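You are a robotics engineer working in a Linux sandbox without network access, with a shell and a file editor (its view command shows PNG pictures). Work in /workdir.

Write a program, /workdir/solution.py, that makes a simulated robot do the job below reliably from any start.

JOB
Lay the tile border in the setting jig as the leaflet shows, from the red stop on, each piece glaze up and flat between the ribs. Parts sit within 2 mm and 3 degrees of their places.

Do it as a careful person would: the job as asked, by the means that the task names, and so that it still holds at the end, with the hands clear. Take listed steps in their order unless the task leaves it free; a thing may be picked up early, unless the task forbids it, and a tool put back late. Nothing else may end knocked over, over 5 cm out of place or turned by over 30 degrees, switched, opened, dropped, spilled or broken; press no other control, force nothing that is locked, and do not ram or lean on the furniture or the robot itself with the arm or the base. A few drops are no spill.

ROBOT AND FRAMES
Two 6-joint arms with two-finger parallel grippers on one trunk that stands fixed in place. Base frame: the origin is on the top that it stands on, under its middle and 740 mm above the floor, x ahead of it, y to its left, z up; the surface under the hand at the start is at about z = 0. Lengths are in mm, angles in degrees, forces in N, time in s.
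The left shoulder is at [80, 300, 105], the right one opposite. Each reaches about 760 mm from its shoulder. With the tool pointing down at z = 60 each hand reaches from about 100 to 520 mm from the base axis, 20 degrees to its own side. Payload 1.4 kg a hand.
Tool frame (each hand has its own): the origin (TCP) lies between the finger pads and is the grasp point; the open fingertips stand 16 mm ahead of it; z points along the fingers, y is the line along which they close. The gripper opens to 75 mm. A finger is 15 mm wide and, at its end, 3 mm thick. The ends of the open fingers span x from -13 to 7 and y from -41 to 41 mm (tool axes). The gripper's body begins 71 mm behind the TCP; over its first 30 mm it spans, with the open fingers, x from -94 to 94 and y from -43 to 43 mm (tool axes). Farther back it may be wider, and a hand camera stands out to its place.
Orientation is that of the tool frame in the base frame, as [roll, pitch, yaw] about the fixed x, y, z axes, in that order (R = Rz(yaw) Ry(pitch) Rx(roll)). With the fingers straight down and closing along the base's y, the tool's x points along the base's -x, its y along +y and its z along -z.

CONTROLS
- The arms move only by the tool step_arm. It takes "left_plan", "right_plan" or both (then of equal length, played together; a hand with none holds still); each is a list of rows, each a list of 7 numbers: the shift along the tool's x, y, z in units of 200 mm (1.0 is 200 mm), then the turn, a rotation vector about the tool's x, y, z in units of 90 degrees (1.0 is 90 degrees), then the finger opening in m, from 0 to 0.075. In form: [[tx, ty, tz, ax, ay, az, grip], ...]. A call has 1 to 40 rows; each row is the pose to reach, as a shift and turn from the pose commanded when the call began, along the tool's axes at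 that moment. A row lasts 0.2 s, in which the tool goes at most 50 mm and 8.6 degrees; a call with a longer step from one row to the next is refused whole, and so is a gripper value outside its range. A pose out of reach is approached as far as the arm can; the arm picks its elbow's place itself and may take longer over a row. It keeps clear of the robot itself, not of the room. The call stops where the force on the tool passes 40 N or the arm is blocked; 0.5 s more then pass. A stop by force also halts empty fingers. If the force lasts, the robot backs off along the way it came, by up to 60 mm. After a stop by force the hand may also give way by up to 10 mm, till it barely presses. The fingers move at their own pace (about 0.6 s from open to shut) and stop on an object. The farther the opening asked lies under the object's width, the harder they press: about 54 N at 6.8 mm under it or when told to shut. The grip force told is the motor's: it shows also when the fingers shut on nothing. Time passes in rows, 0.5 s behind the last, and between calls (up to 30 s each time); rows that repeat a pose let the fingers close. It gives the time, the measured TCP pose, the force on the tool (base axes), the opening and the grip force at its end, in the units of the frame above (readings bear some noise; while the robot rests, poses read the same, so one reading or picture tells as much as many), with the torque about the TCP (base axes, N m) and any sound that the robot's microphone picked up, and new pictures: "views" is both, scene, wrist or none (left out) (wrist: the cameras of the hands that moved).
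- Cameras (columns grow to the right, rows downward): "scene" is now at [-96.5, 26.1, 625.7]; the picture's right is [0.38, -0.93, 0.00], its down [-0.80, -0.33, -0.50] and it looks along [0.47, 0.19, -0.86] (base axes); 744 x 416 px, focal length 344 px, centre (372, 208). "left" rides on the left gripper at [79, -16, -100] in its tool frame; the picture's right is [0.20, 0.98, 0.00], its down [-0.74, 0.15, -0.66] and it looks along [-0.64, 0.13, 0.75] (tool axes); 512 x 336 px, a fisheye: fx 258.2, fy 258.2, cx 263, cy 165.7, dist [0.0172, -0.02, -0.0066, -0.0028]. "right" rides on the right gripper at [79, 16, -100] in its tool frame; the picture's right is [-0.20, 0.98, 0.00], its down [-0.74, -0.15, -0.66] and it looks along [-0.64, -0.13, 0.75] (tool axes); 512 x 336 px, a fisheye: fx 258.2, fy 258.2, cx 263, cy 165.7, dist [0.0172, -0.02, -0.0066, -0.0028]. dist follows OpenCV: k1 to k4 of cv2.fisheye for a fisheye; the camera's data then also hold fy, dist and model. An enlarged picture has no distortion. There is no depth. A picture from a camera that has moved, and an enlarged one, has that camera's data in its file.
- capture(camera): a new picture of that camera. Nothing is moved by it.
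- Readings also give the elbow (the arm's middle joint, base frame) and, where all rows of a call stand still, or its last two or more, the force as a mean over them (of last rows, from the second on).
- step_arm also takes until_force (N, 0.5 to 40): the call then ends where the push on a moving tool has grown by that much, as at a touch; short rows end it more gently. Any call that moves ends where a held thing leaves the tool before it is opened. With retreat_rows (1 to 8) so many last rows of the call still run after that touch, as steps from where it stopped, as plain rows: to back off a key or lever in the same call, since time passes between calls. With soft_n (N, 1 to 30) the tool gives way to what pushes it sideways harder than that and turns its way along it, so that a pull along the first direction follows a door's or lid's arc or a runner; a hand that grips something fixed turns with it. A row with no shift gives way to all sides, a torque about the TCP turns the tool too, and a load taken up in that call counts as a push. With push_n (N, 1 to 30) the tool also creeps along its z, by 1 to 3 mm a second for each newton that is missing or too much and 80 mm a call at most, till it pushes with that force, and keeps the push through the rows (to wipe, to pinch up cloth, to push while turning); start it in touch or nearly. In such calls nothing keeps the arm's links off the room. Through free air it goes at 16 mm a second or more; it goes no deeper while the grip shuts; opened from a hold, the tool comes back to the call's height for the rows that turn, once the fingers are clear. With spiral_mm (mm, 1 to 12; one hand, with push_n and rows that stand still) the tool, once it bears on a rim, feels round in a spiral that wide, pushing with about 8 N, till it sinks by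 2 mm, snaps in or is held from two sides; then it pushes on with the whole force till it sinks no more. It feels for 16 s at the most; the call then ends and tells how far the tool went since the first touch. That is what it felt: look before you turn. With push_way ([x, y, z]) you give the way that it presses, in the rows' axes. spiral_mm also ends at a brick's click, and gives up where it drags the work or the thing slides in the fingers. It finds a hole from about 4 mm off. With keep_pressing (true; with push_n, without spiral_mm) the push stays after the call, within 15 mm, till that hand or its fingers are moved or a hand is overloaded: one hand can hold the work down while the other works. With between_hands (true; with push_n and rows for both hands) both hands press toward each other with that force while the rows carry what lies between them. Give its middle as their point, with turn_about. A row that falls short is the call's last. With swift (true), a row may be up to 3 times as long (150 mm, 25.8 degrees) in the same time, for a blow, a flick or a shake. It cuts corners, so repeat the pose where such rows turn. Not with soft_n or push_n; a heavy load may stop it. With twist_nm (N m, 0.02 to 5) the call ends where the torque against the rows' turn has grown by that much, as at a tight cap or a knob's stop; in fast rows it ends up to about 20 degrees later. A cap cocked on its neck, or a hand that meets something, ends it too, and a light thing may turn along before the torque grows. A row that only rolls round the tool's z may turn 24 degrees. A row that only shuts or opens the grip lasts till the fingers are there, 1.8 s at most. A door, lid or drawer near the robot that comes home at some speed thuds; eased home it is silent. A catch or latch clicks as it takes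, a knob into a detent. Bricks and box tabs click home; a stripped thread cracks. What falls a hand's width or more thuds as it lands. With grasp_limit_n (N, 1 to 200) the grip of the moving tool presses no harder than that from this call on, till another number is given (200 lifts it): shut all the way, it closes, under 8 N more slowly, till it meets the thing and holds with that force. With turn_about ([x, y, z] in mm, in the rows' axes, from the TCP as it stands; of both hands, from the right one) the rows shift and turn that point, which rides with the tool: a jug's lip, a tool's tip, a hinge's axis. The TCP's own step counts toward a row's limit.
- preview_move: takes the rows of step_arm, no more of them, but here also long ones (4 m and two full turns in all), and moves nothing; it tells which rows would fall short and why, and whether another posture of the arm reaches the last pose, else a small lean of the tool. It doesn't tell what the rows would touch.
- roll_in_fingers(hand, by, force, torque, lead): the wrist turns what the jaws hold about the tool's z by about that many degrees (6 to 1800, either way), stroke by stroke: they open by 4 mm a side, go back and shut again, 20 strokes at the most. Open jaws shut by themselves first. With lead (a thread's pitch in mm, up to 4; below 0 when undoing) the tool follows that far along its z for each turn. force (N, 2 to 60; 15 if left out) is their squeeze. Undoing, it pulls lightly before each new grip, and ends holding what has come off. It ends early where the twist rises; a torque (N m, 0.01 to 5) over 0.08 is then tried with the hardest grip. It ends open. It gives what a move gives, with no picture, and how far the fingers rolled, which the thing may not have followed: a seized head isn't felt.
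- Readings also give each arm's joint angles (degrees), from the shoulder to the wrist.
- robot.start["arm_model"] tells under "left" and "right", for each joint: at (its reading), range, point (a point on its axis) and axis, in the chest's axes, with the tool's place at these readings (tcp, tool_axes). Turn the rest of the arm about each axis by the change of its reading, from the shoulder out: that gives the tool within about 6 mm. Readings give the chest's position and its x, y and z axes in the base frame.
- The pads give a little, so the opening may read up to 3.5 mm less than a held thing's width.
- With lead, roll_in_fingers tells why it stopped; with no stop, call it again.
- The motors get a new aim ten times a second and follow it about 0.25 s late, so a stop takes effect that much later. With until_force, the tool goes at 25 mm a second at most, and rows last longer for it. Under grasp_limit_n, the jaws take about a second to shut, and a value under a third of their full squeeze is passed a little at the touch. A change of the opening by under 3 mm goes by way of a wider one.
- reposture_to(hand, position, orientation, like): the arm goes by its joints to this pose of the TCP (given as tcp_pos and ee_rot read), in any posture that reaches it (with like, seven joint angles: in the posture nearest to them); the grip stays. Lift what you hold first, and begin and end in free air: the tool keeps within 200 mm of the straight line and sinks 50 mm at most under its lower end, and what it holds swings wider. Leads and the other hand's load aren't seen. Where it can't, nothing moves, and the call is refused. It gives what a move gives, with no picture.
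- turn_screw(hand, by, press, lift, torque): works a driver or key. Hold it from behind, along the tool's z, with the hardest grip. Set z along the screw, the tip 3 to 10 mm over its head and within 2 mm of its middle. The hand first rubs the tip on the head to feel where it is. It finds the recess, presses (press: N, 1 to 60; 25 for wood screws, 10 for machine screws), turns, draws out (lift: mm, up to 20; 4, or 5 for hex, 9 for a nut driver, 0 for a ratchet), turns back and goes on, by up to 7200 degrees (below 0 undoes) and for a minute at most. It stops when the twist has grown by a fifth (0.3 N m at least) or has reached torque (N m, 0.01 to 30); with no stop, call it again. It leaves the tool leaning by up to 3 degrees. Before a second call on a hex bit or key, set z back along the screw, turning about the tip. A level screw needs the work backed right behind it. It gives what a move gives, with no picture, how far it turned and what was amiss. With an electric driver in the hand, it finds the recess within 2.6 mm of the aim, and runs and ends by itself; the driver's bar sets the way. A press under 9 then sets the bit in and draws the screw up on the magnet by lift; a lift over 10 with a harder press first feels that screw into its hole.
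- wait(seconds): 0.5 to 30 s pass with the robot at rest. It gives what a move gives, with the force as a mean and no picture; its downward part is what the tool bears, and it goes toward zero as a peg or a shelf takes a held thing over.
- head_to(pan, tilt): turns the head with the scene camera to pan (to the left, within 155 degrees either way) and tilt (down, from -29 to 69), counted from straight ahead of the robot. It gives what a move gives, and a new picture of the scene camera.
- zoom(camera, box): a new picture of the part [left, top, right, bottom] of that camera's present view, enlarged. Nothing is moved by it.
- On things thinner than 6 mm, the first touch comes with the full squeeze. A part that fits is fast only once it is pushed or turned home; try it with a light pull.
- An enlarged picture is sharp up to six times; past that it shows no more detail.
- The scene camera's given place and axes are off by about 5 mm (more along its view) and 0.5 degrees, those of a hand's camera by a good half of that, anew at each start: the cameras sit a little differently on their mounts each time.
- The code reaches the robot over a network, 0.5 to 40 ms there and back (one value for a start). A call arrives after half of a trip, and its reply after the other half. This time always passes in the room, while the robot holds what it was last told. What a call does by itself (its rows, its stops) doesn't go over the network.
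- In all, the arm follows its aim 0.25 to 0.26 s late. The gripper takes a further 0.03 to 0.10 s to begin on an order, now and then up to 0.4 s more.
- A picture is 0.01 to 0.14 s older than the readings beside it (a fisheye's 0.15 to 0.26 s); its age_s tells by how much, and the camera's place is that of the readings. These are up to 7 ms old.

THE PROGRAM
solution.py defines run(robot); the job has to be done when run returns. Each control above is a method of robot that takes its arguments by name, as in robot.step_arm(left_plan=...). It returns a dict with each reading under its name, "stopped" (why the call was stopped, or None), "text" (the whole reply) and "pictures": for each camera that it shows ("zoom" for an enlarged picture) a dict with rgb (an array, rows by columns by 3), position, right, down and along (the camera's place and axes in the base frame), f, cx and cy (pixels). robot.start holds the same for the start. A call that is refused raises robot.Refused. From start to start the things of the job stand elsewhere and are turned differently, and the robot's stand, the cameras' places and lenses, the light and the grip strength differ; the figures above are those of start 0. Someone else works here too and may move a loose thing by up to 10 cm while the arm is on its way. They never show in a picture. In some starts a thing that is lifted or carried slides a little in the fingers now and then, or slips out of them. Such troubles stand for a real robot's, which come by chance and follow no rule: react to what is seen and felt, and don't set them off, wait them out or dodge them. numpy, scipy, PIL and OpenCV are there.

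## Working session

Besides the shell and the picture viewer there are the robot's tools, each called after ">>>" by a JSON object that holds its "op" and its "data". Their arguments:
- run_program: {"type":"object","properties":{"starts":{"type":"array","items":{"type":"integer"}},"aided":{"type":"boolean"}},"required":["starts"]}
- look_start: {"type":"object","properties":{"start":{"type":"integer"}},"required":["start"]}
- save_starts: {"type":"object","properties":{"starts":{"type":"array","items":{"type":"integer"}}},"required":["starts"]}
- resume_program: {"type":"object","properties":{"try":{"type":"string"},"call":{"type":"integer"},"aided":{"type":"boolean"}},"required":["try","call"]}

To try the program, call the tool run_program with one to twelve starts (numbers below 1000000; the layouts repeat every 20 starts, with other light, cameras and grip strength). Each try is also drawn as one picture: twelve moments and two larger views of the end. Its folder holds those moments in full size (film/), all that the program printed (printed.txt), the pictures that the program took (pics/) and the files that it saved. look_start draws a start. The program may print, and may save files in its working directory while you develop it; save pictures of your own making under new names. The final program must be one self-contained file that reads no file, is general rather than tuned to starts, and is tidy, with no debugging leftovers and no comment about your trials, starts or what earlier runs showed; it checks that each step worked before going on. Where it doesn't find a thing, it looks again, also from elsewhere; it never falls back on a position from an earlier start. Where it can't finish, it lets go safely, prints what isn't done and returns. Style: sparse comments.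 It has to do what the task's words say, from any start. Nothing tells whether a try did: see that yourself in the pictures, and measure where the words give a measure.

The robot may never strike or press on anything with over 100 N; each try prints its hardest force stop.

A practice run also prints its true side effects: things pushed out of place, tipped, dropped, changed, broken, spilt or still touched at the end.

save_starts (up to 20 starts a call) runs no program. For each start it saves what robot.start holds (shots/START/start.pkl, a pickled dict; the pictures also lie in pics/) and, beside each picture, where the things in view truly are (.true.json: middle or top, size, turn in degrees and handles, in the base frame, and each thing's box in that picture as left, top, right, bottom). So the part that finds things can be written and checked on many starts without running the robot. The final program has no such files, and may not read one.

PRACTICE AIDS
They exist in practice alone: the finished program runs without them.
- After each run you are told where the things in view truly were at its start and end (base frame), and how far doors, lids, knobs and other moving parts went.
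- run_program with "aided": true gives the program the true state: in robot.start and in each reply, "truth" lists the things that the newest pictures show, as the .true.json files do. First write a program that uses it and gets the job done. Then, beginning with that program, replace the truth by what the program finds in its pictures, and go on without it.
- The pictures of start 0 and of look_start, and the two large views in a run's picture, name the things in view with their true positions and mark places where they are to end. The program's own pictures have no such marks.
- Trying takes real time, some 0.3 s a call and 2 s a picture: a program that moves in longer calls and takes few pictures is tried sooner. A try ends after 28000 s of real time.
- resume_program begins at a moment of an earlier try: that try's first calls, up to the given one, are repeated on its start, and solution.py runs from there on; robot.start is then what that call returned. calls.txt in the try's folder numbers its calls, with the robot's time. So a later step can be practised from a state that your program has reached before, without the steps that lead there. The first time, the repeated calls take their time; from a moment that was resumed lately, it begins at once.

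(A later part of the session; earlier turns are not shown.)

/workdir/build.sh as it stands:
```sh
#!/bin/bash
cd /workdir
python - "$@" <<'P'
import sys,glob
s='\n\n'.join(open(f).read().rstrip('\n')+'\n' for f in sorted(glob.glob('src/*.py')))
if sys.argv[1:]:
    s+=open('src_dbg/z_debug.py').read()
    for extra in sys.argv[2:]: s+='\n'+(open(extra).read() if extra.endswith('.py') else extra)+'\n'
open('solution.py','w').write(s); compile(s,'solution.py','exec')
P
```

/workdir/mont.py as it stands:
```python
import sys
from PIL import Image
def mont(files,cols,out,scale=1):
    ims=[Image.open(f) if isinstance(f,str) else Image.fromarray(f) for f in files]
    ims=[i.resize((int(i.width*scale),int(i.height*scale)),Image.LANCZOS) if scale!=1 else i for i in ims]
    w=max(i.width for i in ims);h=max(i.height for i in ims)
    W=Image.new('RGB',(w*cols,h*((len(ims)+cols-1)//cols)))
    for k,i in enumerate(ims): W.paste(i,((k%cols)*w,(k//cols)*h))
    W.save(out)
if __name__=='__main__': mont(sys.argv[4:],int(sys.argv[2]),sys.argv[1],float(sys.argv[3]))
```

```bash
cd /workdir && cat src/e_plan.py && cat src_dbg/inject.py && cat sub.py lib.py
```

```text
# ---------------------------------------------------------------- planning

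TRAVEL, HIGH = 56, 95
CARRY = {"narrow": 46, "square": 46, "liner": 56}
GRIP_HEIGHT = {"narrow": 4.0, "square": 4.0, "liner": 10.0}
TILTS = np.array([0, 8, -8, 16, -16, 24, -24]) * DEG
HAND = np.array([(x, y, z) for x in (-94, 94) for y in (-43, 43) for z in (-71, -110)])
POSTS, POST_RADII = np.array([(-20, 0, 0), *BASES.values()]), np.array([60, 80, 80])


def post_gap(arm, T):
    """The room that the hand's camera and the wrist have left before they are too near to the robot's posts."""
    parts = apply(T, [arm.estimator.nominal_camera[:3, 3] + [6, 0, 0], inv(TOOL)[:3, 3]])
    return (norm((parts[:, None] - POSTS)[..., :2], axis=-1) - POST_RADII - [[0], [45]]).min()


def lifted(T, height):
    return shift(0, 0, height - T[2, 3]) @ T


def tool_over(height, spin, tilt):
    """The tool with its fingertips at that height over the origin, leaning about the line along which it closes."""
    T = turn(2, spin) @ turn(1, -tilt) @ DOWN @ shift(*-TIP_CORNERS.mean(0))
    return shift(0, 0, height - tip_height(T)) @ T


def finger_room(piece, grip, others):
    """The gap that is free beside the two gripped sides."""
    sides = [(x, y * piece.size[1] / 2, 0) for x in (-12, 0, 12) for y in (-1, 1)]
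    points = apply(piece.pose @ turn(2, yaw_of(grip)), sides)
    return min([box_distance(p.pose, p.size, points).min() for p in others if p is not piece], default=99)


class Planner:
    """Keeps hands and liners clear of the robot's own posts, and of whatever stands behind and beside the job."""

    def __init__(self):
        self.outline, self.far, self.rng = np.zeros((1, 3)), 500, np.random.default_rng(0)

    def include(self, points):
        self.outline = np.r_[self.outline, points]
        self.far = self.outline[:, 0].max()

    def clear(self, arm, T, hold=None, margin=3):
        """Whether the arm reaches T without touching anything; hold is given for a liner in the hand."""
        hand, y = apply(T, HAND), self.outline[:, 1]
        behind = hand[:, 0] > self.far + 35 + 0.3 * hand[:, 2]
        beside = (hand[:, 1] < y.min() - 120) | (hand[:, 1] > y.max() + 120)
        stretched = norm((hand - BASES[arm.side])[:, :2], axis=1) > 465
        if arm.margin(T) < margin or (behind | beside & stretched).any() or post_gap(arm, T) < margin:
            return False
        return hold is None or (corners(T @ hold, SIZE["liner"])[:, 0].max() < self.far + 20
                                and (box_distance(T @ hold, SIZE["liner"], POSTS) > POST_RADII).all())

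    def effort(self, arm, form, pose, grip):
        """The cost of gripping or releasing a piece at that pose; infinite if it cannot be done."""
        ends = [pose @ grip, lifted(pose, max(CARRY[form] + 6, pose[2, 3] + 35)) @ grip]
        if not all(self.clear(arm, T, inv(grip) if form == "liner" else None) for T in ends):
            return np.inf
        crowding = max(0, apply(ends[0], HAND)[:, 0].max() - self.far - 20) / 6 + max(0, 25 - post_gap(arm, ends[0])) / 5
        return 25 / min(arm.margin(T) for T in ends) + crowding

    def grips(self, arm, piece, others):
        """(cost, grip) for each way in which the arm can pick the piece up."""
        options = []
        for spin, tilt in itertools.product(np.arange(0, 6, np.pi / 2 if piece.form == "square" else np.pi), TILTS):
            grip = tool_over(GRIP_HEIGHT[piece.form], spin, tilt)
            cost = self.effort(arm, piece.form, piece.pose, grip) + (tilt / (8 * DEG)) ** 2
            if cost < np.inf:
                options.append((cost + 3 * max(0, 14 - finger_room(piece, grip, others)), grip))
        return options

    def seat(self, arm, form, grip, start, jig, slot):
        """(cost, the piece's pose in the jig) for the best way round, coming from the tool pose start. The camera sees
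        more from the empty side."""
        options = []
        for spin in np.arange(2) * np.pi + (0 if abs(grip[1, 1]) > 0.7 else np.pi / 2):
            pose = shift(*np.multiply(SLOTS[slot], (0.998, 0.99, 1))) @ turn(2, spin)
            swing = abs(to_polar(arm.side, jig @ pose @ grip) - to_polar(arm.side, start))[3]
            extra = swing if form == "liner" else 1.5 * ((pose @ grip)[0, 0] < 0)
            options.append((self.effort(arm, form, jig @ pose, grip) + extra, pose))
        return min(options, key=lambda option: option[0])

    def direct(self, arm, piece, others, jig, slot):
        """(cost, grip) for each way in which the arm can take the piece to its slot."""
        options = [(cost + self.seat(arm, piece.form, grip, piece.pose @ grip, jig, slot)[0], grip)
                   for cost, grip in self.grips(arm, piece, others)]
        return [option for option in options if option[0] < np.inf]

    def relay(self, giver, taker, piece, others, room, jig, slot):
        """(cost, grip, pose) for ways to set the piece down on the bare table where the taker can go on with it."""
        grips, options = self.grips(giver, piece, others), []
        if not grips or not self.grips(taker, Piece(piece.colour, piece.form, jig @ shift(*SLOTS[slot])), []):
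            return []
        axis = np.linspace(-0.5, 0.5, 15)[:, None] * [piece.size[0], 0, 0]
        spots = [flat_pose(x, y, 0, yaw * DEG) for x in range(50, 400, 15) for y in range(-300, 301, 20)
                 for yaw in range(0, 360, 20)]
        spots.sort(key=lambda T: max(norm(T[:2, 3] - base[:2]) for base in BASES.values()) + self.rng.uniform(0, 60))
        for pose in itertools.islice((T for T in spots if room(apply(T, axis)).min() > piece.size[1] / 2 + 20), 800):
            cost, grip = min(((c + self.effort(giver, piece.form, pose, g), g) for c, g in grips), key=lambda o: o[0])
            onward = cost < np.inf and self.direct(taker, Piece(piece.colour, piece.form, pose), [], jig, slot)
            if onward:
                options.append((cost + min(c for c, _ in onward), grip, pose))
            if len(options) == 25:
                break
        return options

    def route(self, arm, goal):
        """Poses that lead to the goal; by way of others if the direct swing is not clear."""
        hold = arm.hold if arm.held and arm.held.form == "liner" else None
        start, pace = arm.pose(), 0.6 if arm.held else 1
        a, b = to_polar(arm.side, start), to_polar(arm.side, goal)

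        def passable(T):
            return self.clear(arm, T, hold, 2) or min(pose_distance(T, end) for end in (start, goal)) < 12

        def length(vias):
            return sum(norm((d - c) * [300, 1, 1, 100, 0, 0]) + 40 for c, d in zip([a] + vias, vias + [b]))

        for count in (0, 400, 1500):
            detours = [[]]
            for _ in range(count):
                detours.append([a + (b - a) * s for s in np.sort(self.rng.uniform(0, 1, self.rng.integers(1, 4)))])
                for via in detours[-1]:
                    via[[0, 3]] += self.rng.normal(size=2) * [0.3, 0.5]
                    via[1] = self.rng.uniform(190, 400)
            for vias in sorted(detours, key=length):
                if all(passable(from_polar(arm.side, via)) for via in vias):
                    poses = [T for c, d in zip([a] + vias, vias + [b]) for T in arc(arm.side, c, d, pace)]
                    if all(map(passable, poses)):
                        return poses
        raise Trouble("there is no clear way for the hand")

    def side_view(self, arm, pose, height):
        """A tool pose over a piece, from which the camera sees it from another side than it does now."""
        seen_from = arm.pose()
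        for tilt, spin in itertools.product(TILTS, np.array([90, -90, 120, -120, 60, -60, 40, -40]) * DEG):
            T = shift(*pose[:2, 3]) @ tool_over(height, yaw_of(seen_from @ DOWN) + spin, tilt)
            if self.clear(arm, T) and abs(to_polar(arm.side, T)[3] - to_polar(arm.side, seen_from)[3]) < np.pi:
                return T
        raise Trouble("the piece cannot be seen from the side")

    def top_view(self, arm, pose, grip, height):
        """A tool pose over a piece, turned as for the grip."""
        for tilt in TILTS:
            T = shift(*pose[:2, 3]) @ tool_over(height, yaw_of(pose @ grip @ DOWN), tilt)
            if self.clear(arm, T):
                return T
        raise Trouble("the piece cannot be seen from above")

    def probe(self, arm, pose, end):
        """A place along a liner's top, as near to that end as the arm reaches, and the tool's pose for touching it."""
        here = to_polar(arm.side, arm.pose())[3]
        for x, tilt in itertools.product(end * np.arange(130, 0, -25), TILTS):
            options = [pose @ shift(x) @ tool_over(SIZE["liner"][2], spin * DEG, tilt) for spin in (0, 90, 180, 270)]
            options = [T for T in options if self.clear(arm, T) and self.clear(arm, shift(0, 0, 15) @ T)]
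            if options:
                return x, min(options, key=lambda T: abs(to_polar(arm.side, T)[3] - here))
        raise Trouble("the liner is out of reach")

    def viewpoints(self, arm, jig, count):
        """Tool poses, as unlike each other as can be, from which the hand camera sees the jig well."""
        options = []
        for _ in range(4000):
            tilt, distance = self.rng.uniform(-10, 35), self.rng.uniform(170, 360)
            frame = jig @ shift(self.rng.uniform(-110, 110)) @ turn(2, self.rng.uniform(-np.pi, np.pi))
            T = frame @ turn(1, -tilt * DEG) @ turn(0, self.rng.uniform(-8, 8) * DEG) @ DOWN @ shift(0.4 * distance - 79, 0, 100 - 0.92 * distance)
            if T[2, 3] > 90 and self.clear(arm, shift(15) @ T, margin=6) and self.clear(arm, T, margin=6):
                options.append((arm.estimator.joints_for(T) * [2, 2, 2, 2, 2, 1], distance / 120 + abs(tilt) / 50, T))
        chosen = []
        while options and len(chosen) < count:
            chosen.append(max(options, key=lambda o: min([norm(o[0] - c[0]) for c in chosen], default=0) - o[1]))
            options = [o for o in options if o is not chosen[-1]]
        return [T for _, _, T in chosen]


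# dev only: lets pieces fall in mid-swing
_route = Planner.route
IRNG = np.random.default_rng(int(time.time() * 1000) % 100000)
_follow = Arm.follow
def follow(self, poses, **k):
    if self.held and len(poses) > 12 and DBG.get('drop_slot') != DBG.get('slot') and IRNG.random() < DROP[self.held.form] and not k:
        DBG['drop_slot'] = DBG.get('slot')
        n = int(len(poses) * IRNG.uniform(0.25, 0.85))
        cmds = [forward(self.side, self.estimator.joints_for(T) + self.lead) for T in poses[:n + 3]]
        if n > 12 and not self.send(cmds[:n - 10]): return False
        cmds = cmds[n - 10 if n > 12 else 0:]
        rows = [to_vector(inv(self.command) @ T) / np.repeat([200, 90 * DEG], 3) for T in cmds]
        g = [0] * (len(rows) - 3) + [(self.held.size[1] + 5) / 1000] * 3
        self.read(self.robot.step_arm(**{self.side + '_plan': [[*map(float, r), x] for r, x in zip(rows, g)]}))
        self.in_step = False; self.resume(); self.rise(80); self.set_grip(0)
        P('INJECTED DROP', self.held, self.pose()[:3, 3])
        return False
    return _follow(self, poses, **k)
Arm.follow = follow
wrap(Job, 'fill', None, lambda j, s: DBG.update(slot=s))
def sub(f,*pairs):
    f='/workdir/'+f; s=open(f).read()
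    for a,b in zip(pairs[::2],pairs[1::2]):
        assert s.count(a)==1,(f,a,s.count(a)); s=s.replace(a,b)
    open(f,'w').write(s)
def between(f,a,b,new):
    f='/workdir/'+f; s=open(f).read(); assert s.count(a)==1,(a,s.count(a)); i=s.index(a); j=s.index(b,i+1) if b else len(s)
    open(f,'w').write(s[:i]+new+s[j:])
import sys,pickle,time,glob
exec('\n'.join(open(f).read() for f in sorted(glob.glob('/workdir/src/*.py'))))
from mont import mont
np.set_printoptions(precision=2,suppress=True,linewidth=170)
def pv(T):
    v=to_vector(T); return np.r_[v[:3],v[3:]/DEG]
def load(run):
    L,F,S=pickle.load(open(f'/workdir/runs/{run}/log.pkl','rb'))[:3]; return {l['num']:l for l in L},F,S
def mkview(l,pose=None):
    v=View(dict(rgb=l['rgb'],f=l['f'],cx=l['centre'][0],cy=l['centre'][1]),pose if pose is not None else l['pose'] if 'pose' in l else l['tool']@l['mount'])
    if 'blocked' in l: v.blocked=np.unpackbits(l['blocked']).reshape(v.blocked.shape)
    return v
def crop(v,X,pad=20,k=4,pts=(),gamma=1):
    u=v.project(X); a=np.maximum(u.min(0).astype(int)-pad,0); b=u.max(0).astype(int)+pad
    im=(255*(v.rgb[a[1]:b[1],a[0]:b[0]]/255)**gamma).astype('uint8'); im=cv2.resize(im,None,fx=k,fy=k,interpolation=cv2.INTER_CUBIC)
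    for P,c in zip(pts,[(0,255,255),(255,0,255),(0,255,0)]):
        for p in (v.project(P)-a)*k-.5: cv2.circle(im,tuple((p*16).astype(int)),20,c,-1,cv2.LINE_AA,4)
    return im
def epts(shape,T,v): return apply(T,shape.edges(apply(inv(T),v.pose[:3,3]))[:,:3])
```

```bash
cd /workdir && cat src/f_job.py
```

```text
# ---------------------------------------------------------------- the job

PARK = np.array([130 * DEG, 350, 130, 0, 0, 0])
FINGER_FLOOR = {"narrow": 5.5, "square": 5.5, "liner": 12.7}


def misfit(form, T, slot):
    """How far the corners of a piece, posed in the jig's frame, are off their places: sideways and upward."""
    quarter = np.pi / 2 if form == "square" else np.pi
    home = shift(*SLOTS[slot]) @ turn(2, np.round(yaw_of(T) / quarter) * quarter)
    d = corners(T, SIZE[form]) - corners(home, SIZE[form])
    return abs(d[:, :2]).max(), d[:, 2].max()


class Job:
    def __init__(self, robot):
        self.robot, self.arms, self.planner = robot, [Arm(robot, side) for side in BASES], Planner()
        self.laid, self.pieces, self.calibrated, self.doubts = {}, [], set(), []
        self.jig = self.room = self.origin = self.scene = None
        self.rng, self.setbacks, self.fresh = np.random.default_rng(0), 0, False

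    def close_up(self, middle, half):
        """An enlarged part of the head camera's view, given by its middle and half its size in pixels."""
        size = np.array(self.scene.rgb.shape[1::-1])
        middle = np.clip(middle, half, size - half)
        box = np.clip(np.r_[middle - half, middle + half], 0, np.tile(size, 2))
        return View(self.robot.zoom(camera="scene", box=box.tolist())["pictures"]["zoom"])

    def turn_head(self, pan, tilt=55):
        self.scene = View(self.robot.head_to(pan=float(pan), tilt=float(tilt))["pictures"]["scene"])

    def face_jig(self):
        self.turn_head(np.clip(np.arctan2(self.jig[1, 3], self.jig[0, 3]) / DEG, -24, 24))

    def view_jig(self):
        pixels = self.scene.project(corners(self.jig, np.add(JIG_SIZE, 30)))
        return self.close_up((pixels.min(0) + pixels.max(0)) / 2, np.ptp(pixels, axis=0) / 2)

    def swing(self, arm, goal):
        for _ in range(2):
            arm.resume()
            if arm.follow(self.planner.route(arm, goal)):
                return
            if arm.held:
                arm.check_hold()
        raise Trouble("the hand met something on its way")

    def park(self, arm):
        goal = PARK * [np.sign(BASES[arm.side][1]), 1, 1, 1, 1, 1]
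        if abs(to_polar(arm.side, arm.pose())[0] - goal[0]) > 10 * DEG:
            arm.rise(HIGH if arm.margin(lifted(arm.pose(), HIGH + TIP)) > 2 else TRAVEL)
            self.swing(arm, from_polar(arm.side, goal))

    def go(self, arm, goal):
        """Swings the hand to the goal while the other arm stands aside."""
        for other in self.arms:
            if other is not arm:
                self.park(other)
        self.swing(arm, goal)

    def everything(self):
        return self.pieces + [Piece(*BORDER[slot], self.jig @ T) for slot, T in self.laid.items()]

    def survey(self):
        for arm in self.arms:
            self.park(arm)
        views, aside = [], self.rng.uniform(-3, 3, 2) * min(self.setbacks, 2)
        for pan, middles in ((24, [(290, 510), (290, 170)]), (-24, [(290, -510), (290, -170), (110, 0)])):
            self.turn_head(pan + aside[0], 55 + aside[1])
            half = np.array(self.scene.rgb.shape[1::-1]) / 2 * self.scene.f / 700
            views += [self.close_up(self.scene.project((*middle, 10)), half) for middle in middles]
        balance(views)
        jig = find_jig(views, self.laid)
        if jig is None:
            raise Trouble("the jig is not in sight")
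        if self.jig is None or pose_distance(self.jig, jig) > 5:
            for arm in self.arms:
                arm.jig = None
        self.jig, self.pieces, self.room, self.fresh = jig, find_pieces(views, jig), room_on_table(views), True
        for piece in self.pieces:
            piece.askew = self.failures_at(piece) in (1, 2)
        for kind in [BORDER[slot] for slot in self.missing()[:1]]:
            if sum(p.kind == kind for p in self.everything()) < BORDER.count(kind):
                self.pieces += [p for p in find_strays(views, kind, jig, self.everything()) if self.failures_at(p) < 3][:1]
        self.planner.include(np.vstack([corners(p.pose, p.size) for p in self.pieces] + [corners(jig, JIG_SIZE)]))

    def failures_at(self, piece):
        return sum(norm(place - piece.pose[:2, 3]) < 20 for place in self.doubts)

    def calibrate(self, arm):
        """Looks at the jig from several sides, which shows how the arm's readings err."""
        arm.estimator = Estimator(arm.side, arm.estimator.nominal_camera)
        arm.estimator.aim(self.jig, 7, 0.3, 1.5)
        arm.grip, views, misses = OPEN, [], 0
        for T in self.planner.viewpoints(arm, self.jig, 9):
            self.go(arm, T)
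            view = arm.look()
            sight = apply(inv(self.jig), view.pose[:3, 3] - view.pose[:3, 2] * view.pose[2, 3] / view.pose[2, 2])
            if arm.measure(view, JigShape(self.laid), (np.clip(sight[0], -110, 110), 0, 0), 0.7):
                views.append(view)
            else:
                misses += 1
            if len(views) == 6 or misses == 3:
                break
        if len(views) < 6 or not arm.locate_camera(views):
            raise Trouble(f"the {arm.side} arm could not be calibrated")
        arm.jig = arm.estimator.target()
        self.calibrated.add(arm)

    def sight_piece(self, arm, piece, touching=False):
        view = arm.look()
        if touching and not arm.note_touch():
            raise Trouble(f"the fingers met something beside the {piece}")
        if not arm.measure(view, SHAPES[piece.form], (0, 0, 0), 0.4 if touching else 0.55):
            raise Trouble(f"the {piece} is not where it was")
        return arm.estimator.target()

    def pick(self, arm, piece, grip):
        """Takes a loose piece. The fingertips first feel for the surface beside it, since one picture gives no depth."""
        self.go(arm, lifted(piece.pose, TRAVEL - GRIP_HEIGHT[piece.form]) @ grip)
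        arm.estimator.aim(piece.pose, 7, 2, 3)
        floor = shift(0, 0, -GRIP_HEIGHT[piece.form]) @ self.sight_piece(arm, piece) @ grip
        arm.grip = piece.size[1] + 8
        if not arm.settle(shift(0, 0, piece.size[2] + 6) @ floor, 1.2, 20) or arm.touch(floor) > 7:
            raise Trouble(f"the fingers met something beside the {piece}")
        self.origin = self.sight_piece(arm, piece, touching=True)
        self.grasp(arm, piece, self.origin, grip)

    def locate(self, arm, piece, grip):
        """The pose of a piece that lies askew, from two sides; the head camera has told the ray that it lies on."""
        self.go(arm, self.planner.top_view(arm, piece.pose, grip, HIGH))
        views = [arm.look()]
        self.go(arm, self.planner.side_view(arm, piece.pose, HIGH))
        views.append(arm.look())
        offset = np.zeros(3) if arm.jig is None else (arm.jig - self.jig)[:3, 3]
        sigma = np.array([6, 4, 4, 0.05, 0.07, 0.03] if piece.form == "liner" else [4, 4, 4, 0.17, 0.17, 0.1])
        fits = [fit(SHAPES[piece.form], shift(*offset) @ along_ray(piece.pose, piece.form, self.scene.pose[:3, 3], height),
                    views, sigma, search=3) for height in range(2, 44, 6)]
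        best = max(fits, key=Fit.support)
        if best.support() < 0.6:
            raise Trouble(f"the {piece} cannot be made out")
        return best.pose

    def take_up(self, arm, piece, pose, grip):
        """Takes a piece whose pose has been measured, with the hand leaning as the piece does."""
        self.go(arm, lifted(pose, max(pose[2, 3] + 30, TRAVEL)) @ grip)
        arm.grip = piece.size[1] + 10
        arm.settle(pose @ shift(0, 0, piece.size[2] + 3 - GRIP_HEIGHT[piece.form]) @ grip, 1.2, 20)
        self.grasp(arm, piece, pose, grip)

    def grasp(self, arm, piece, pose, grip):
        if not arm.settle(shift(0, 0, 0.3) @ pose @ grip, 0.8, 40, 0.8):
            raise Trouble(f"the fingers met something beside the {piece}")
        slip = to_vector(inv(arm.pose()) @ pose @ grip) * [1, 0, 1, 0, 1, 0]
        arm.held, arm.hold = piece, from_vector(slip) @ inv(grip)
        arm.first_hold = arm.hold
        arm.set_grip(0, grasp_limit_n=45)
        if not arm.holds():
            self.release(arm, TRAVEL, 12)
            raise Trouble(f"the {piece} did not come between the fingers")

    def release(self, arm, height, gap=7):
        """Opens the fingers a little and draws them up to that height."""
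        opening, arm.held = min(max(arm.opening, arm.held.size[1]) + gap, OPEN), None
        arm.set_grip(opening)
        arm.rise(height)
        arm.grip = OPEN

    def put_down(self, arm, pose):
        piece = arm.held
        arm.rise(CARRY[piece.form])
        arm.check_hold()
        self.go(arm, lifted(pose, CARRY[piece.form]) @ inv(arm.hold))
        arm.check_hold()
        if piece.form != "liner":
            with suppress(Trouble):
                arm.sight_held([arm.look()])
        goal = pose @ inv(arm.hold)
        if arm.settle(shift(0, 0, 12) @ goal, 1.5, piece.size[0] / 2):
            arm.sink(shift(0, 0, -1) @ goal)
        arm.check_hold()
        piece.pose, piece.askew = flat_pose(*(arm.pose() @ arm.hold)[:2, 3], pose[2, 3], yaw_of(arm.pose() @ arm.hold)), False
        self.release(arm, TRAVEL)

    def sight_jig(self, arm, slot, view, hiding):
        """Measures the jig near the slot; hiding is the box of the piece that is not yet laid."""
        guesses = [(self.jig, 8, 2)] if arm.jig is None else [(arm.jig, 1.5, 0.5), (arm.jig, 8, 2)]
        for jig, xy, yaw in guesses:
            arm.estimator.aim(jig, xy, 0.5, yaw)
            if arm.measure(view, JigShape(self.laid), SLOTS[slot], 0.6, [hiding]):
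                arm.jig = arm.estimator.target()
                return
        raise Trouble("the jig is not where it was")

    def overview(self, arm, hiding):
        """The head camera's view of the jig, posed in the arm's terms."""
        view = self.view_jig()
        arm.block(view)
        result = fit(JigShape(self.laid), self.jig, [view], spread(4, 2, 0.4, 1.5),
                     boxes=[(self.jig @ inv(arm.jig) @ hiding[0], hiding[1])])
        view.pose = arm.jig @ inv(result.pose) @ view.pose
        return [view] if result.support() > 0.6 else []

    def inspect(self, arm, slot):
        """Measures the jig and the held piece together; a liner's ends show only to the head camera."""
        def hiding():
            return arm.pose() @ arm.hold @ shift(0, 0, -1), np.add(arm.held.size, 2)

        arm.check_hold()
        views = [arm.look()]
        self.sight_jig(arm, slot, views[0], hiding())
        if arm.held.form == "liner":
            views += self.overview(arm, hiding())
        arm.sight_held(views)
        return inv(arm.jig) @ arm.pose() @ arm.hold

    def insert(self, arm, slot, seat, end):
        """Brings the held piece down between the ribs; true if it got there and may be let go. A liner goes in with
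        one end first, which then slides up to the frame."""
        def goal(height, short=0.0, lean=0.0):
            return arm.jig @ seat @ shift(half - end * short, 0, height) @ turn(1, end * lean) @ shift(-half) @ inv(arm.hold)

        liner, half = arm.held.form == "liner", end * arm.held.size[0] / 2
        aslant, lever = (7, 2 * DEG) if liner else (), abs(half) + 10
        if not arm.settle(goal(15, *aslant), 1.0, lever):
            return False
        self.inspect(arm, slot)
        if not (arm.settle(goal(15, *aslant), 1.0, lever) and arm.settle(goal(8.5, *aslant), 0.4, lever, 1.0)):
            return False
        short = 0
        if liner:
            if not (arm.move(goal(0, *aslant), until_force=TOUCH) and arm.move(goal(0, -5, aslant[1]), until_force=TOUCH)):
                return False
            short = -end * (inv(arm.jig @ seat) @ arm.pose() @ arm.hold)[0, 3] - 2
        return arm.sink(goal(max(1.0, FINGER_FLOOR[arm.held.form] - tip_height(inv(arm.hold))), short)) < 1.2

    def examine(self, arm, slot, form, pose):
        """Measures a piece that was let go at about that pose in the jig's frame, from two sides."""
        views = []
        for _ in range(2):
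            if views:
                arm.rise(TRAVEL)
                self.go(arm, self.planner.side_view(arm, arm.jig @ pose, TRAVEL + 4))
            views.append(arm.look())
            self.sight_jig(arm, slot, views[-1], (arm.jig @ pose, np.add(SIZE[form], 4)))
            views[-1].pose = inv(arm.jig) @ views[-1].pose
        sigma = np.array([2, 1.2, 2, 4 * DEG, 0.8 * DEG, 0.4 * DEG]) if form == "liner" else spread(1.5, 1.5, 5, 2)
        result = fit(TOPS[form], pose, views, sigma, boxes=[(T, SIZE[BORDER[k][1]]) for k, T in self.laid.items()])
        if result.support() < 0.6:
            raise Trouble(f"the {form} is not in its place")
        return result.pose

    def feel(self, arm, pose):
        """Corrects a liner's height and slope, which its gloss hides from the cameras, by touching it near both ends."""
        level, places, heights = flat_pose(*pose[:2, 3], 0, yaw_of(pose)), [], []
        arm.grip = 1
        for end in (-1, 1):
            x, T = self.planner.probe(arm, arm.jig @ level, end)
            self.go(arm, shift(0, 0, 14) @ T)
            places.append(x)
            heights.append(arm.touch(T))
            arm.rise(TRAVEL + 2)
        arm.grip = OPEN
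        if min(heights) < -4:
            raise Trouble("the liner is not in its place")
        slope, height = np.polyfit(places, heights, 1)
        return level @ shift(0, 0, height) @ turn(1, -slope)

    def place(self, arm, slot, grip):
        piece = arm.held
        arm.rise(CARRY[piece.form])
        arm.check_hold()
        cost, seat = self.planner.seat(arm, piece.form, inv(arm.hold), arm.pose(), self.jig, slot)
        if cost == np.inf:
            raise Trouble("the slot is out of reach")
        if piece.form == "liner":
            self.face_jig()
        self.go(arm, lifted((self.jig if arm.jig is None else arm.jig) @ seat, CARRY[piece.form]) @ inv(arm.hold))
        self.inspect(arm, slot)
        for end in (1, -1) * 3:
            if not self.insert(arm, slot, seat, end):
                continue
            self.release(arm, JIG_FLOOR + piece.size[2] + 8)
            arm.set_grip(OPEN)
            pose = self.examine(arm, slot, piece.form, seat)
            if piece.form == "liner":
                pose = self.feel(arm, pose)
            aside, up = misfit(piece.form, pose, slot)
            if up < 2.2 and (aside < 1.8 or piece.form == "liner"):
                self.laid[slot] = flat_pose(*pose[:2, 3], 0, yaw_of(pose))
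                return self.pieces.remove(piece)
            shallow = max(0, FINGER_FLOOR[piece.form] - GRIP_HEIGHT[piece.form] - pose[2, 3])
            self.take_up(arm, piece, arm.jig @ pose, shift(0, 0, shallow) @ grip)
        raise Trouble(f"the {piece} does not go into its place")

    def choose(self, options):
        """The cheapest option; after setbacks, chance has a say."""
        _, arm, piece, *rest = min(options, key=lambda option: option[0] + self.rng.uniform(0, 3 * self.setbacks))
        self.doubts.append(piece.pose[:2, 3])
        arm.grip, self.fresh = OPEN, False
        return arm, piece, *rest

    def advance(self, slot):
        """Lays the slot's piece, or sets it down flat and within reach of an arm that can."""
        planner, others = self.planner, self.everything()
        wanted = [p for p in self.pieces if p.kind == BORDER[slot]]
        wanted = [p for p in wanted if p.askew] or wanted
        options = [(cost, arm, p, grip) for arm in self.arms for p in wanted if not p.askew
                   for cost, grip in planner.direct(arm, p, others, self.jig, slot)]
        if options:
            arm, piece, grip = self.choose(options)
            self.pick(arm, piece, grip)
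            return self.place(arm, slot, grip)
        if not self.fresh:
            return self.survey()
        options = [(cost, giver, p, grip, spot) for giver, taker in itertools.product(self.arms, repeat=2) for p in wanted
                   for cost, grip, spot in planner.relay(giver, taker, p, others, self.room, self.jig, slot)]
        if not options:
            raise Trouble(f"no {' '.join(BORDER[slot])} is in sight and in reach")
        arm, piece, grip, spot = self.choose(options)
        if piece.askew:
            piece.pose, self.origin = self.locate(arm, piece, grip), spot
            grips = [(cost + planner.effort(arm, piece.form, spot, g), g) for cost, g in planner.grips(arm, piece, others)]
            cost, grip = min(grips, key=lambda option: option[0], default=(np.inf, None))
            if cost == np.inf:
                raise Trouble(f"the {piece} is out of reach")
            self.take_up(arm, piece, piece.pose, grip)
            arm.rise(piece.pose[2, 3] + 25)
        else:
            self.pick(arm, piece, grip)
        self.put_down(arm, spot)
        self.doubts = []

    def let_go(self):
        for arm in self.arms:
            if arm.holds():
                self.put_down(arm, self.origin)
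            arm.held = None

    def missing(self):
        return [slot for slot in range(len(BORDER)) if slot not in self.laid]

    def fill(self, slot):
        """Works on a slot, with a new look after each setback; true if its piece got laid."""
        self.setbacks, self.doubts, unsure = 0, [], self.jig is None
        for _ in range(14):
            try:
                if unsure:
                    self.let_go()
                    self.survey()
                    unsure = False
                for arm in self.arms:
                    if arm not in self.calibrated:
                        self.calibrate(arm)
                self.advance(slot)
            except Trouble as trouble:
                print(f"Looking again: {trouble}.")
                unsure, self.setbacks = True, self.setbacks + 1
            if slot in self.laid or self.setbacks == 7:
                break
        return slot in self.laid

    def finish(self):
        """Empties the hands, where they stand if there is no other way, and moves them aside."""
        with suppress(Trouble):
            self.let_go()
        for arm in self.arms:
            if arm.holds():
                arm.sink(shift(0, 0, -(arm.pose() @ arm.hold)[2, 3]) @ arm.pose())
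                self.release(arm, HIGH)
            arm.held = None
            with suppress(Trouble):
                self.park(arm)


def run(robot):
    job = Job(robot)
    for slot in range(len(BORDER)):
        if not job.fill(slot):
            break
    job.finish()
    missing = [f"{slot + 1} ({' '.join(BORDER[slot])})" for slot in job.missing()]
    print(f"Not laid: pieces {', '.join(missing)}." if missing else "The border is laid.")
```

```bash
cd /workdir && cat src_dbg/z_debug.py
```

```text
# ======== DEV HOOKS
import pickle, time, functools, traceback
from PIL import Image
np.set_printoptions(precision=2, suppress=True, linewidth=170)
DBG = dict(n=0, truth={}, t=0, log=[], job=None, fits=[])
def P(*a):
    with open('dbg.txt', 'a') as f: print(f"[{DBG['t']:.0f}]", *a, file=f)
def pv(T):
    v = to_vector(T); return np.r_[v[:3], v[3:] / DEG]
class Spy:
    def __init__(self, robot): self.r, self.start, self.Refused, self.calls = robot, robot.start, robot.Refused, 0
    def __getattr__(self, name):
        def call(**k):
            out = getattr(self.r, name)(**k); self.calls += 1
            DBG['t'] = out.get('t', DBG['t']); DBG['calls'] = self.calls
            if out.get('truth'): DBG['truth'] = out['truth']
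            if out.get('stopped'): P('STOPPED', name, self.calls, out['stopped'])
            if name != 'preview_move' and ('short' in out['text'] or 'reach' in out['text']): P('TEXT', self.calls, [l for l in out['text'].split('\n') if 'reach' in l or 'short' in l])
            DBG['last'] = out
            if 'sound' in out and out['sound']: P('SOUND', out['sound'])
            return out
        return call
def _draw(view, F, im=None):
    im = np.clip(view.rgb, 0, 255).astype('uint8') if im is None else im
    if len(F.points):
        for u, ok in zip(view.project(apply(F.pose, F.points)), F.found):
            if abs(u).max() < 3000: cv2.circle(im, tuple(((u - .5) * 16).astype(int)), 16, (0, 255, 255) if ok else (255, 0, 0), -1, cv2.LINE_AA, 4)
    return im
_fit = fit
def fit(shape, T, views, sigma, pivot=(0, 0, 0), boxes=(), search=2):
    F = _fit(shape, T, views, sigma, pivot, boxes, search)
    v = views[0]
    if hasattr(v, 'num'):
        for w in views:
            w.ims = getattr(w, 'ims', {}); w.ims[getattr(shape, 'form', 'jig')] = (w.project(apply(F.pose, F.points)) if len(F.points) else [], F.found)
            im = np.clip(w.rgb, 0, 255).astype('uint8'); im[w.blocked > 0, 2] |= 64
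            for U, found in w.ims.values():
                for u, ok in zip(U, found):
                    if abs(u).max() < 3000: cv2.circle(im, tuple(((u - .5) * 16).astype(int)), 14, (0, 255, 255) if ok else (255, 0, 0), -1, cv2.LINE_AA, 4)
            Image.fromarray(im).save(f'h{w.num:03d}.jpg', quality=90)
        Pv = shift(*pivot)
        if VERBOSE: P(f'   fit#{v.num}', getattr(shape, 'form', 'jig'), f'sup {F.support():.2f}/{len(F.found)}', pv(inv(T @ Pv) @ F.pose @ Pv))
        DBG['fits'].append((v.num, getattr(shape, 'form', 'jig'), getattr(shape, 'laid', getattr(shape, 'lowest', 0)), T, [(w.num, w.pose.copy()) for w in views], sigma, pivot, boxes, search, F.pose))
    return F
_look = Arm.look
def look(self):
    v = _look(self); DBG['n'] += 1; v.num = DBG['n']
    DBG['log'].append(dict(num=v.num, side=self.side, rgb=v.rgb.astype('uint8'), f=v.f, centre=v.centre, blocked=np.packbits(v.blocked), q=self.q, opening=self.opening, tool=self.pose(), mount=v.mount, truth=DBG['truth'], call=DBG['calls']))
    return v
Arm.look = look
def wrap(cls, name, after=None, before=None):
    f = getattr(cls, name)
    @functools.wraps(f)
    def g(self, *a, **k):
        if before: before(self, *a)
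        c0 = DBG.get('calls', 0); r = f(self, *a, **k); DBG['used'] = DBG.get('calls', 0) - c0
        if after: after(self, r, *a)
        return r
    setattr(cls, name, g)
def true_in_jig(slot):
    tr = DBG['truth']; J = [t for t in tr if 'jig' in t['name']]
    if not J: return ''
    J = flat_pose(*J[0]['centre'][:2], 0, J[0]['yaw'] * DEG); at = apply(J, SLOTS[slot])
    C = [t for t in tr if t['name'].endswith(('tile', 'liner')) and BORDER[slot][1] in t['name']]
    if not C: return ''
    t = min(C, key=lambda t: norm(at[:2] - t['centre'][:2]))
    return f"TRUE {t['name']} {(apply(inv(J), t['centre']) - SLOTS[slot])[:2]} z{t['foot_top_z']} tilt {t['tilt']}"
def near_truth(T):
    C = [t for t in DBG['truth'] if t['name'].endswith(('tile', 'liner'))]
    t = min(C, key=lambda t: norm(T[:3, 3] + [0, 0, 6] - t['centre'])) if C else None
    return t and f"TRUE {t['name']} {t['centre']} yaw {t['yaw']} tilt {t['tilt']} z {t['foot_top_z']}"
def after_survey(job, views):
    DBG['ns'] = DBG.get('ns', -1) + 1
    P('survey jig', job.jig[:2, 3], f'{yaw_of(job.jig) / DEG:.0f}', f'far {job.planner.far:.0f}', '; '.join(f'{"ASKEW " * int(p.askew)}{p} {p.pose[0,3]:.0f},{p.pose[1,3]:.0f},{p.pose[2,3]:.0f}' for p in sorted(job.pieces, key=lambda p: not p.askew)))
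    odd = {t['name']: t for s in DBG['scene'][-5:] for t in s['truth'] if t['name'].endswith(('tile', 'liner')) and (t['tilt'] > 1 or t['foot_top_z'][0] not in (0, 4, 22))}
    for t in odd.values(): P('  ODD', t['name'], t['centre'], 'yaw', t['yaw'], 'tilt', t['tilt'], t['foot_top_z'])
_close = Job.close_up
def close_up(self, *a):
    v = _close(self, *a); DBG.setdefault('scene', []).append(dict(rgb=v.rgb.astype('uint8'), f=v.f, centre=v.centre, pose=v.pose, truth=DBG['truth'], call=DBG['calls'], laid=dict(self.laid))); return v
Job.close_up = close_up
_vj = Job.view_jig
def view_jig(self):
    v = _vj(self); DBG['n'] += 1; v.num = DBG['n']; DBG['scene'][-1].update(num=v.num, blocked=v.blocked); return v
Job.view_jig = view_jig
wrap(Job, 'survey', after_survey)
wrap(Job, 'calibrate', lambda j, r, a: P('calibrated', a.side, 'mount', a.estimator.mean[MOUNT][:3], 'offs', a.estimator.mean[OFFSET] / DEG, 'jig', a.jig[:3, 3]))
wrap(Arm, 'locate_camera', lambda a, r, v: P('locate_camera', r, a.estimator.mean[MOUNT][:3]), lambda a, v: P('mount before', a.estimator.mean[MOUNT][:3]))
wrap(Job, 'pick', None, lambda j, a, p, g: P(f"PICK call {DBG['calls']}", a.side, p, p.pose[:3, 3], f'spin {yaw_of(g @ DOWN) / DEG:.0f} tilt {180 - tilt_of(g) / DEG:.0f}'))
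wrap(Job, 'grasp', lambda j, r, a, p, *x: P(f'grasped {a.opening:.1f} hold', pv(a.hold @ x[1])))
wrap(Job, 'put_down', None, lambda j, a, T: P(f"PUT call {DBG['calls']}", T[:3, 3]))
wrap(Job, 'inspect', lambda j, r, a, s: P('  inspect', pv(inv(shift(*SLOTS[s]) @ turn(2, np.round(yaw_of(r) / (np.pi / 2)) * np.pi / 2)) @ r), 'tips %.1f' % tip_height(inv(a.hold)), 'SLID' * int(pose_distance(a.first_hold, a.hold) > 6), pv(inv(a.first_hold) @ a.hold).round(1), true_in_jig(s)))
wrap(Arm, 'settle', lambda a, r, T, *x: VERBOSE and P('  settle', r, DBG['used'], pv(inv(T) @ a.pose())))
wrap(Arm, 'touch', lambda a, r, T: P('  touch %.1f' % r, DBG['used']))
wrap(Job, 'examine', lambda j, r, a, s, f, p: P('  EXAMINE', pv(inv(shift(*SLOTS[s]) @ turn(2, np.round(yaw_of(r) / (np.pi / 2)) * np.pi / 2)) @ r), np.array(misfit(f, r, s)), true_in_jig(s)))
wrap(Arm, 'sink', lambda a, r, T: VERBOSE and P('  sink', DBG['used'], pv(inv(T) @ a.pose())))
wrap(Job, 'locate', lambda j, r, a, p, g: P('  LOCATE', pv(r), 'rough', p.pose[:3, 3], near_truth(r)), lambda j, a, p, g: P(f"RETRIEVE call {DBG['calls']}", a.side, p, p.pose[:3, 3]))
wrap(Job, 'place', lambda j, r, a, s, g: P('LAID', s, pv(inv(shift(*SLOTS[s])) @ j.laid[s]) if s in j.laid else None, true_in_jig(s)))
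wrap(Job, 'feel', lambda j, r, a, p: P('  FEEL ends', apply(r, [(-154, 0, 0), (154, 0, 0)])[:, 2], true_in_jig(8 + int(p[1, 3] > 0))))
wrap(Job, 'insert', lambda j, r, a, s, *x: P('  INSERT', r, pv(inv(a.jig @ x[0]) @ a.pose() @ a.hold)))
VERBOSE = True
_Tinit = Trouble.__init__
Trouble.__init__ = lambda self, *a: (P('TROUBLE', *a, 'call', DBG.get('calls'), 'pic', DBG['n']), _Tinit(self, *a))[1]
_run = run
def run(robot):
    t0 = time.time()
    try: _run(Spy(robot))
    except Exception: print(traceback.format_exc()[-900:]); P(traceback.format_exc())
    finally:
        pickle.dump((DBG['log'], DBG['fits'], DBG.get('scene')), open('log.pkl', 'wb')); P('calls', DBG.get('calls'), 'looks', DBG['n'], 'real %.0f' % (time.time() - t0), 'cpu %.0f' % time.process_time())
```

```bash
cd /workdir && ./build.sh dbg && grep -c "" solution.py && nproc
```

```text
1608
2
```

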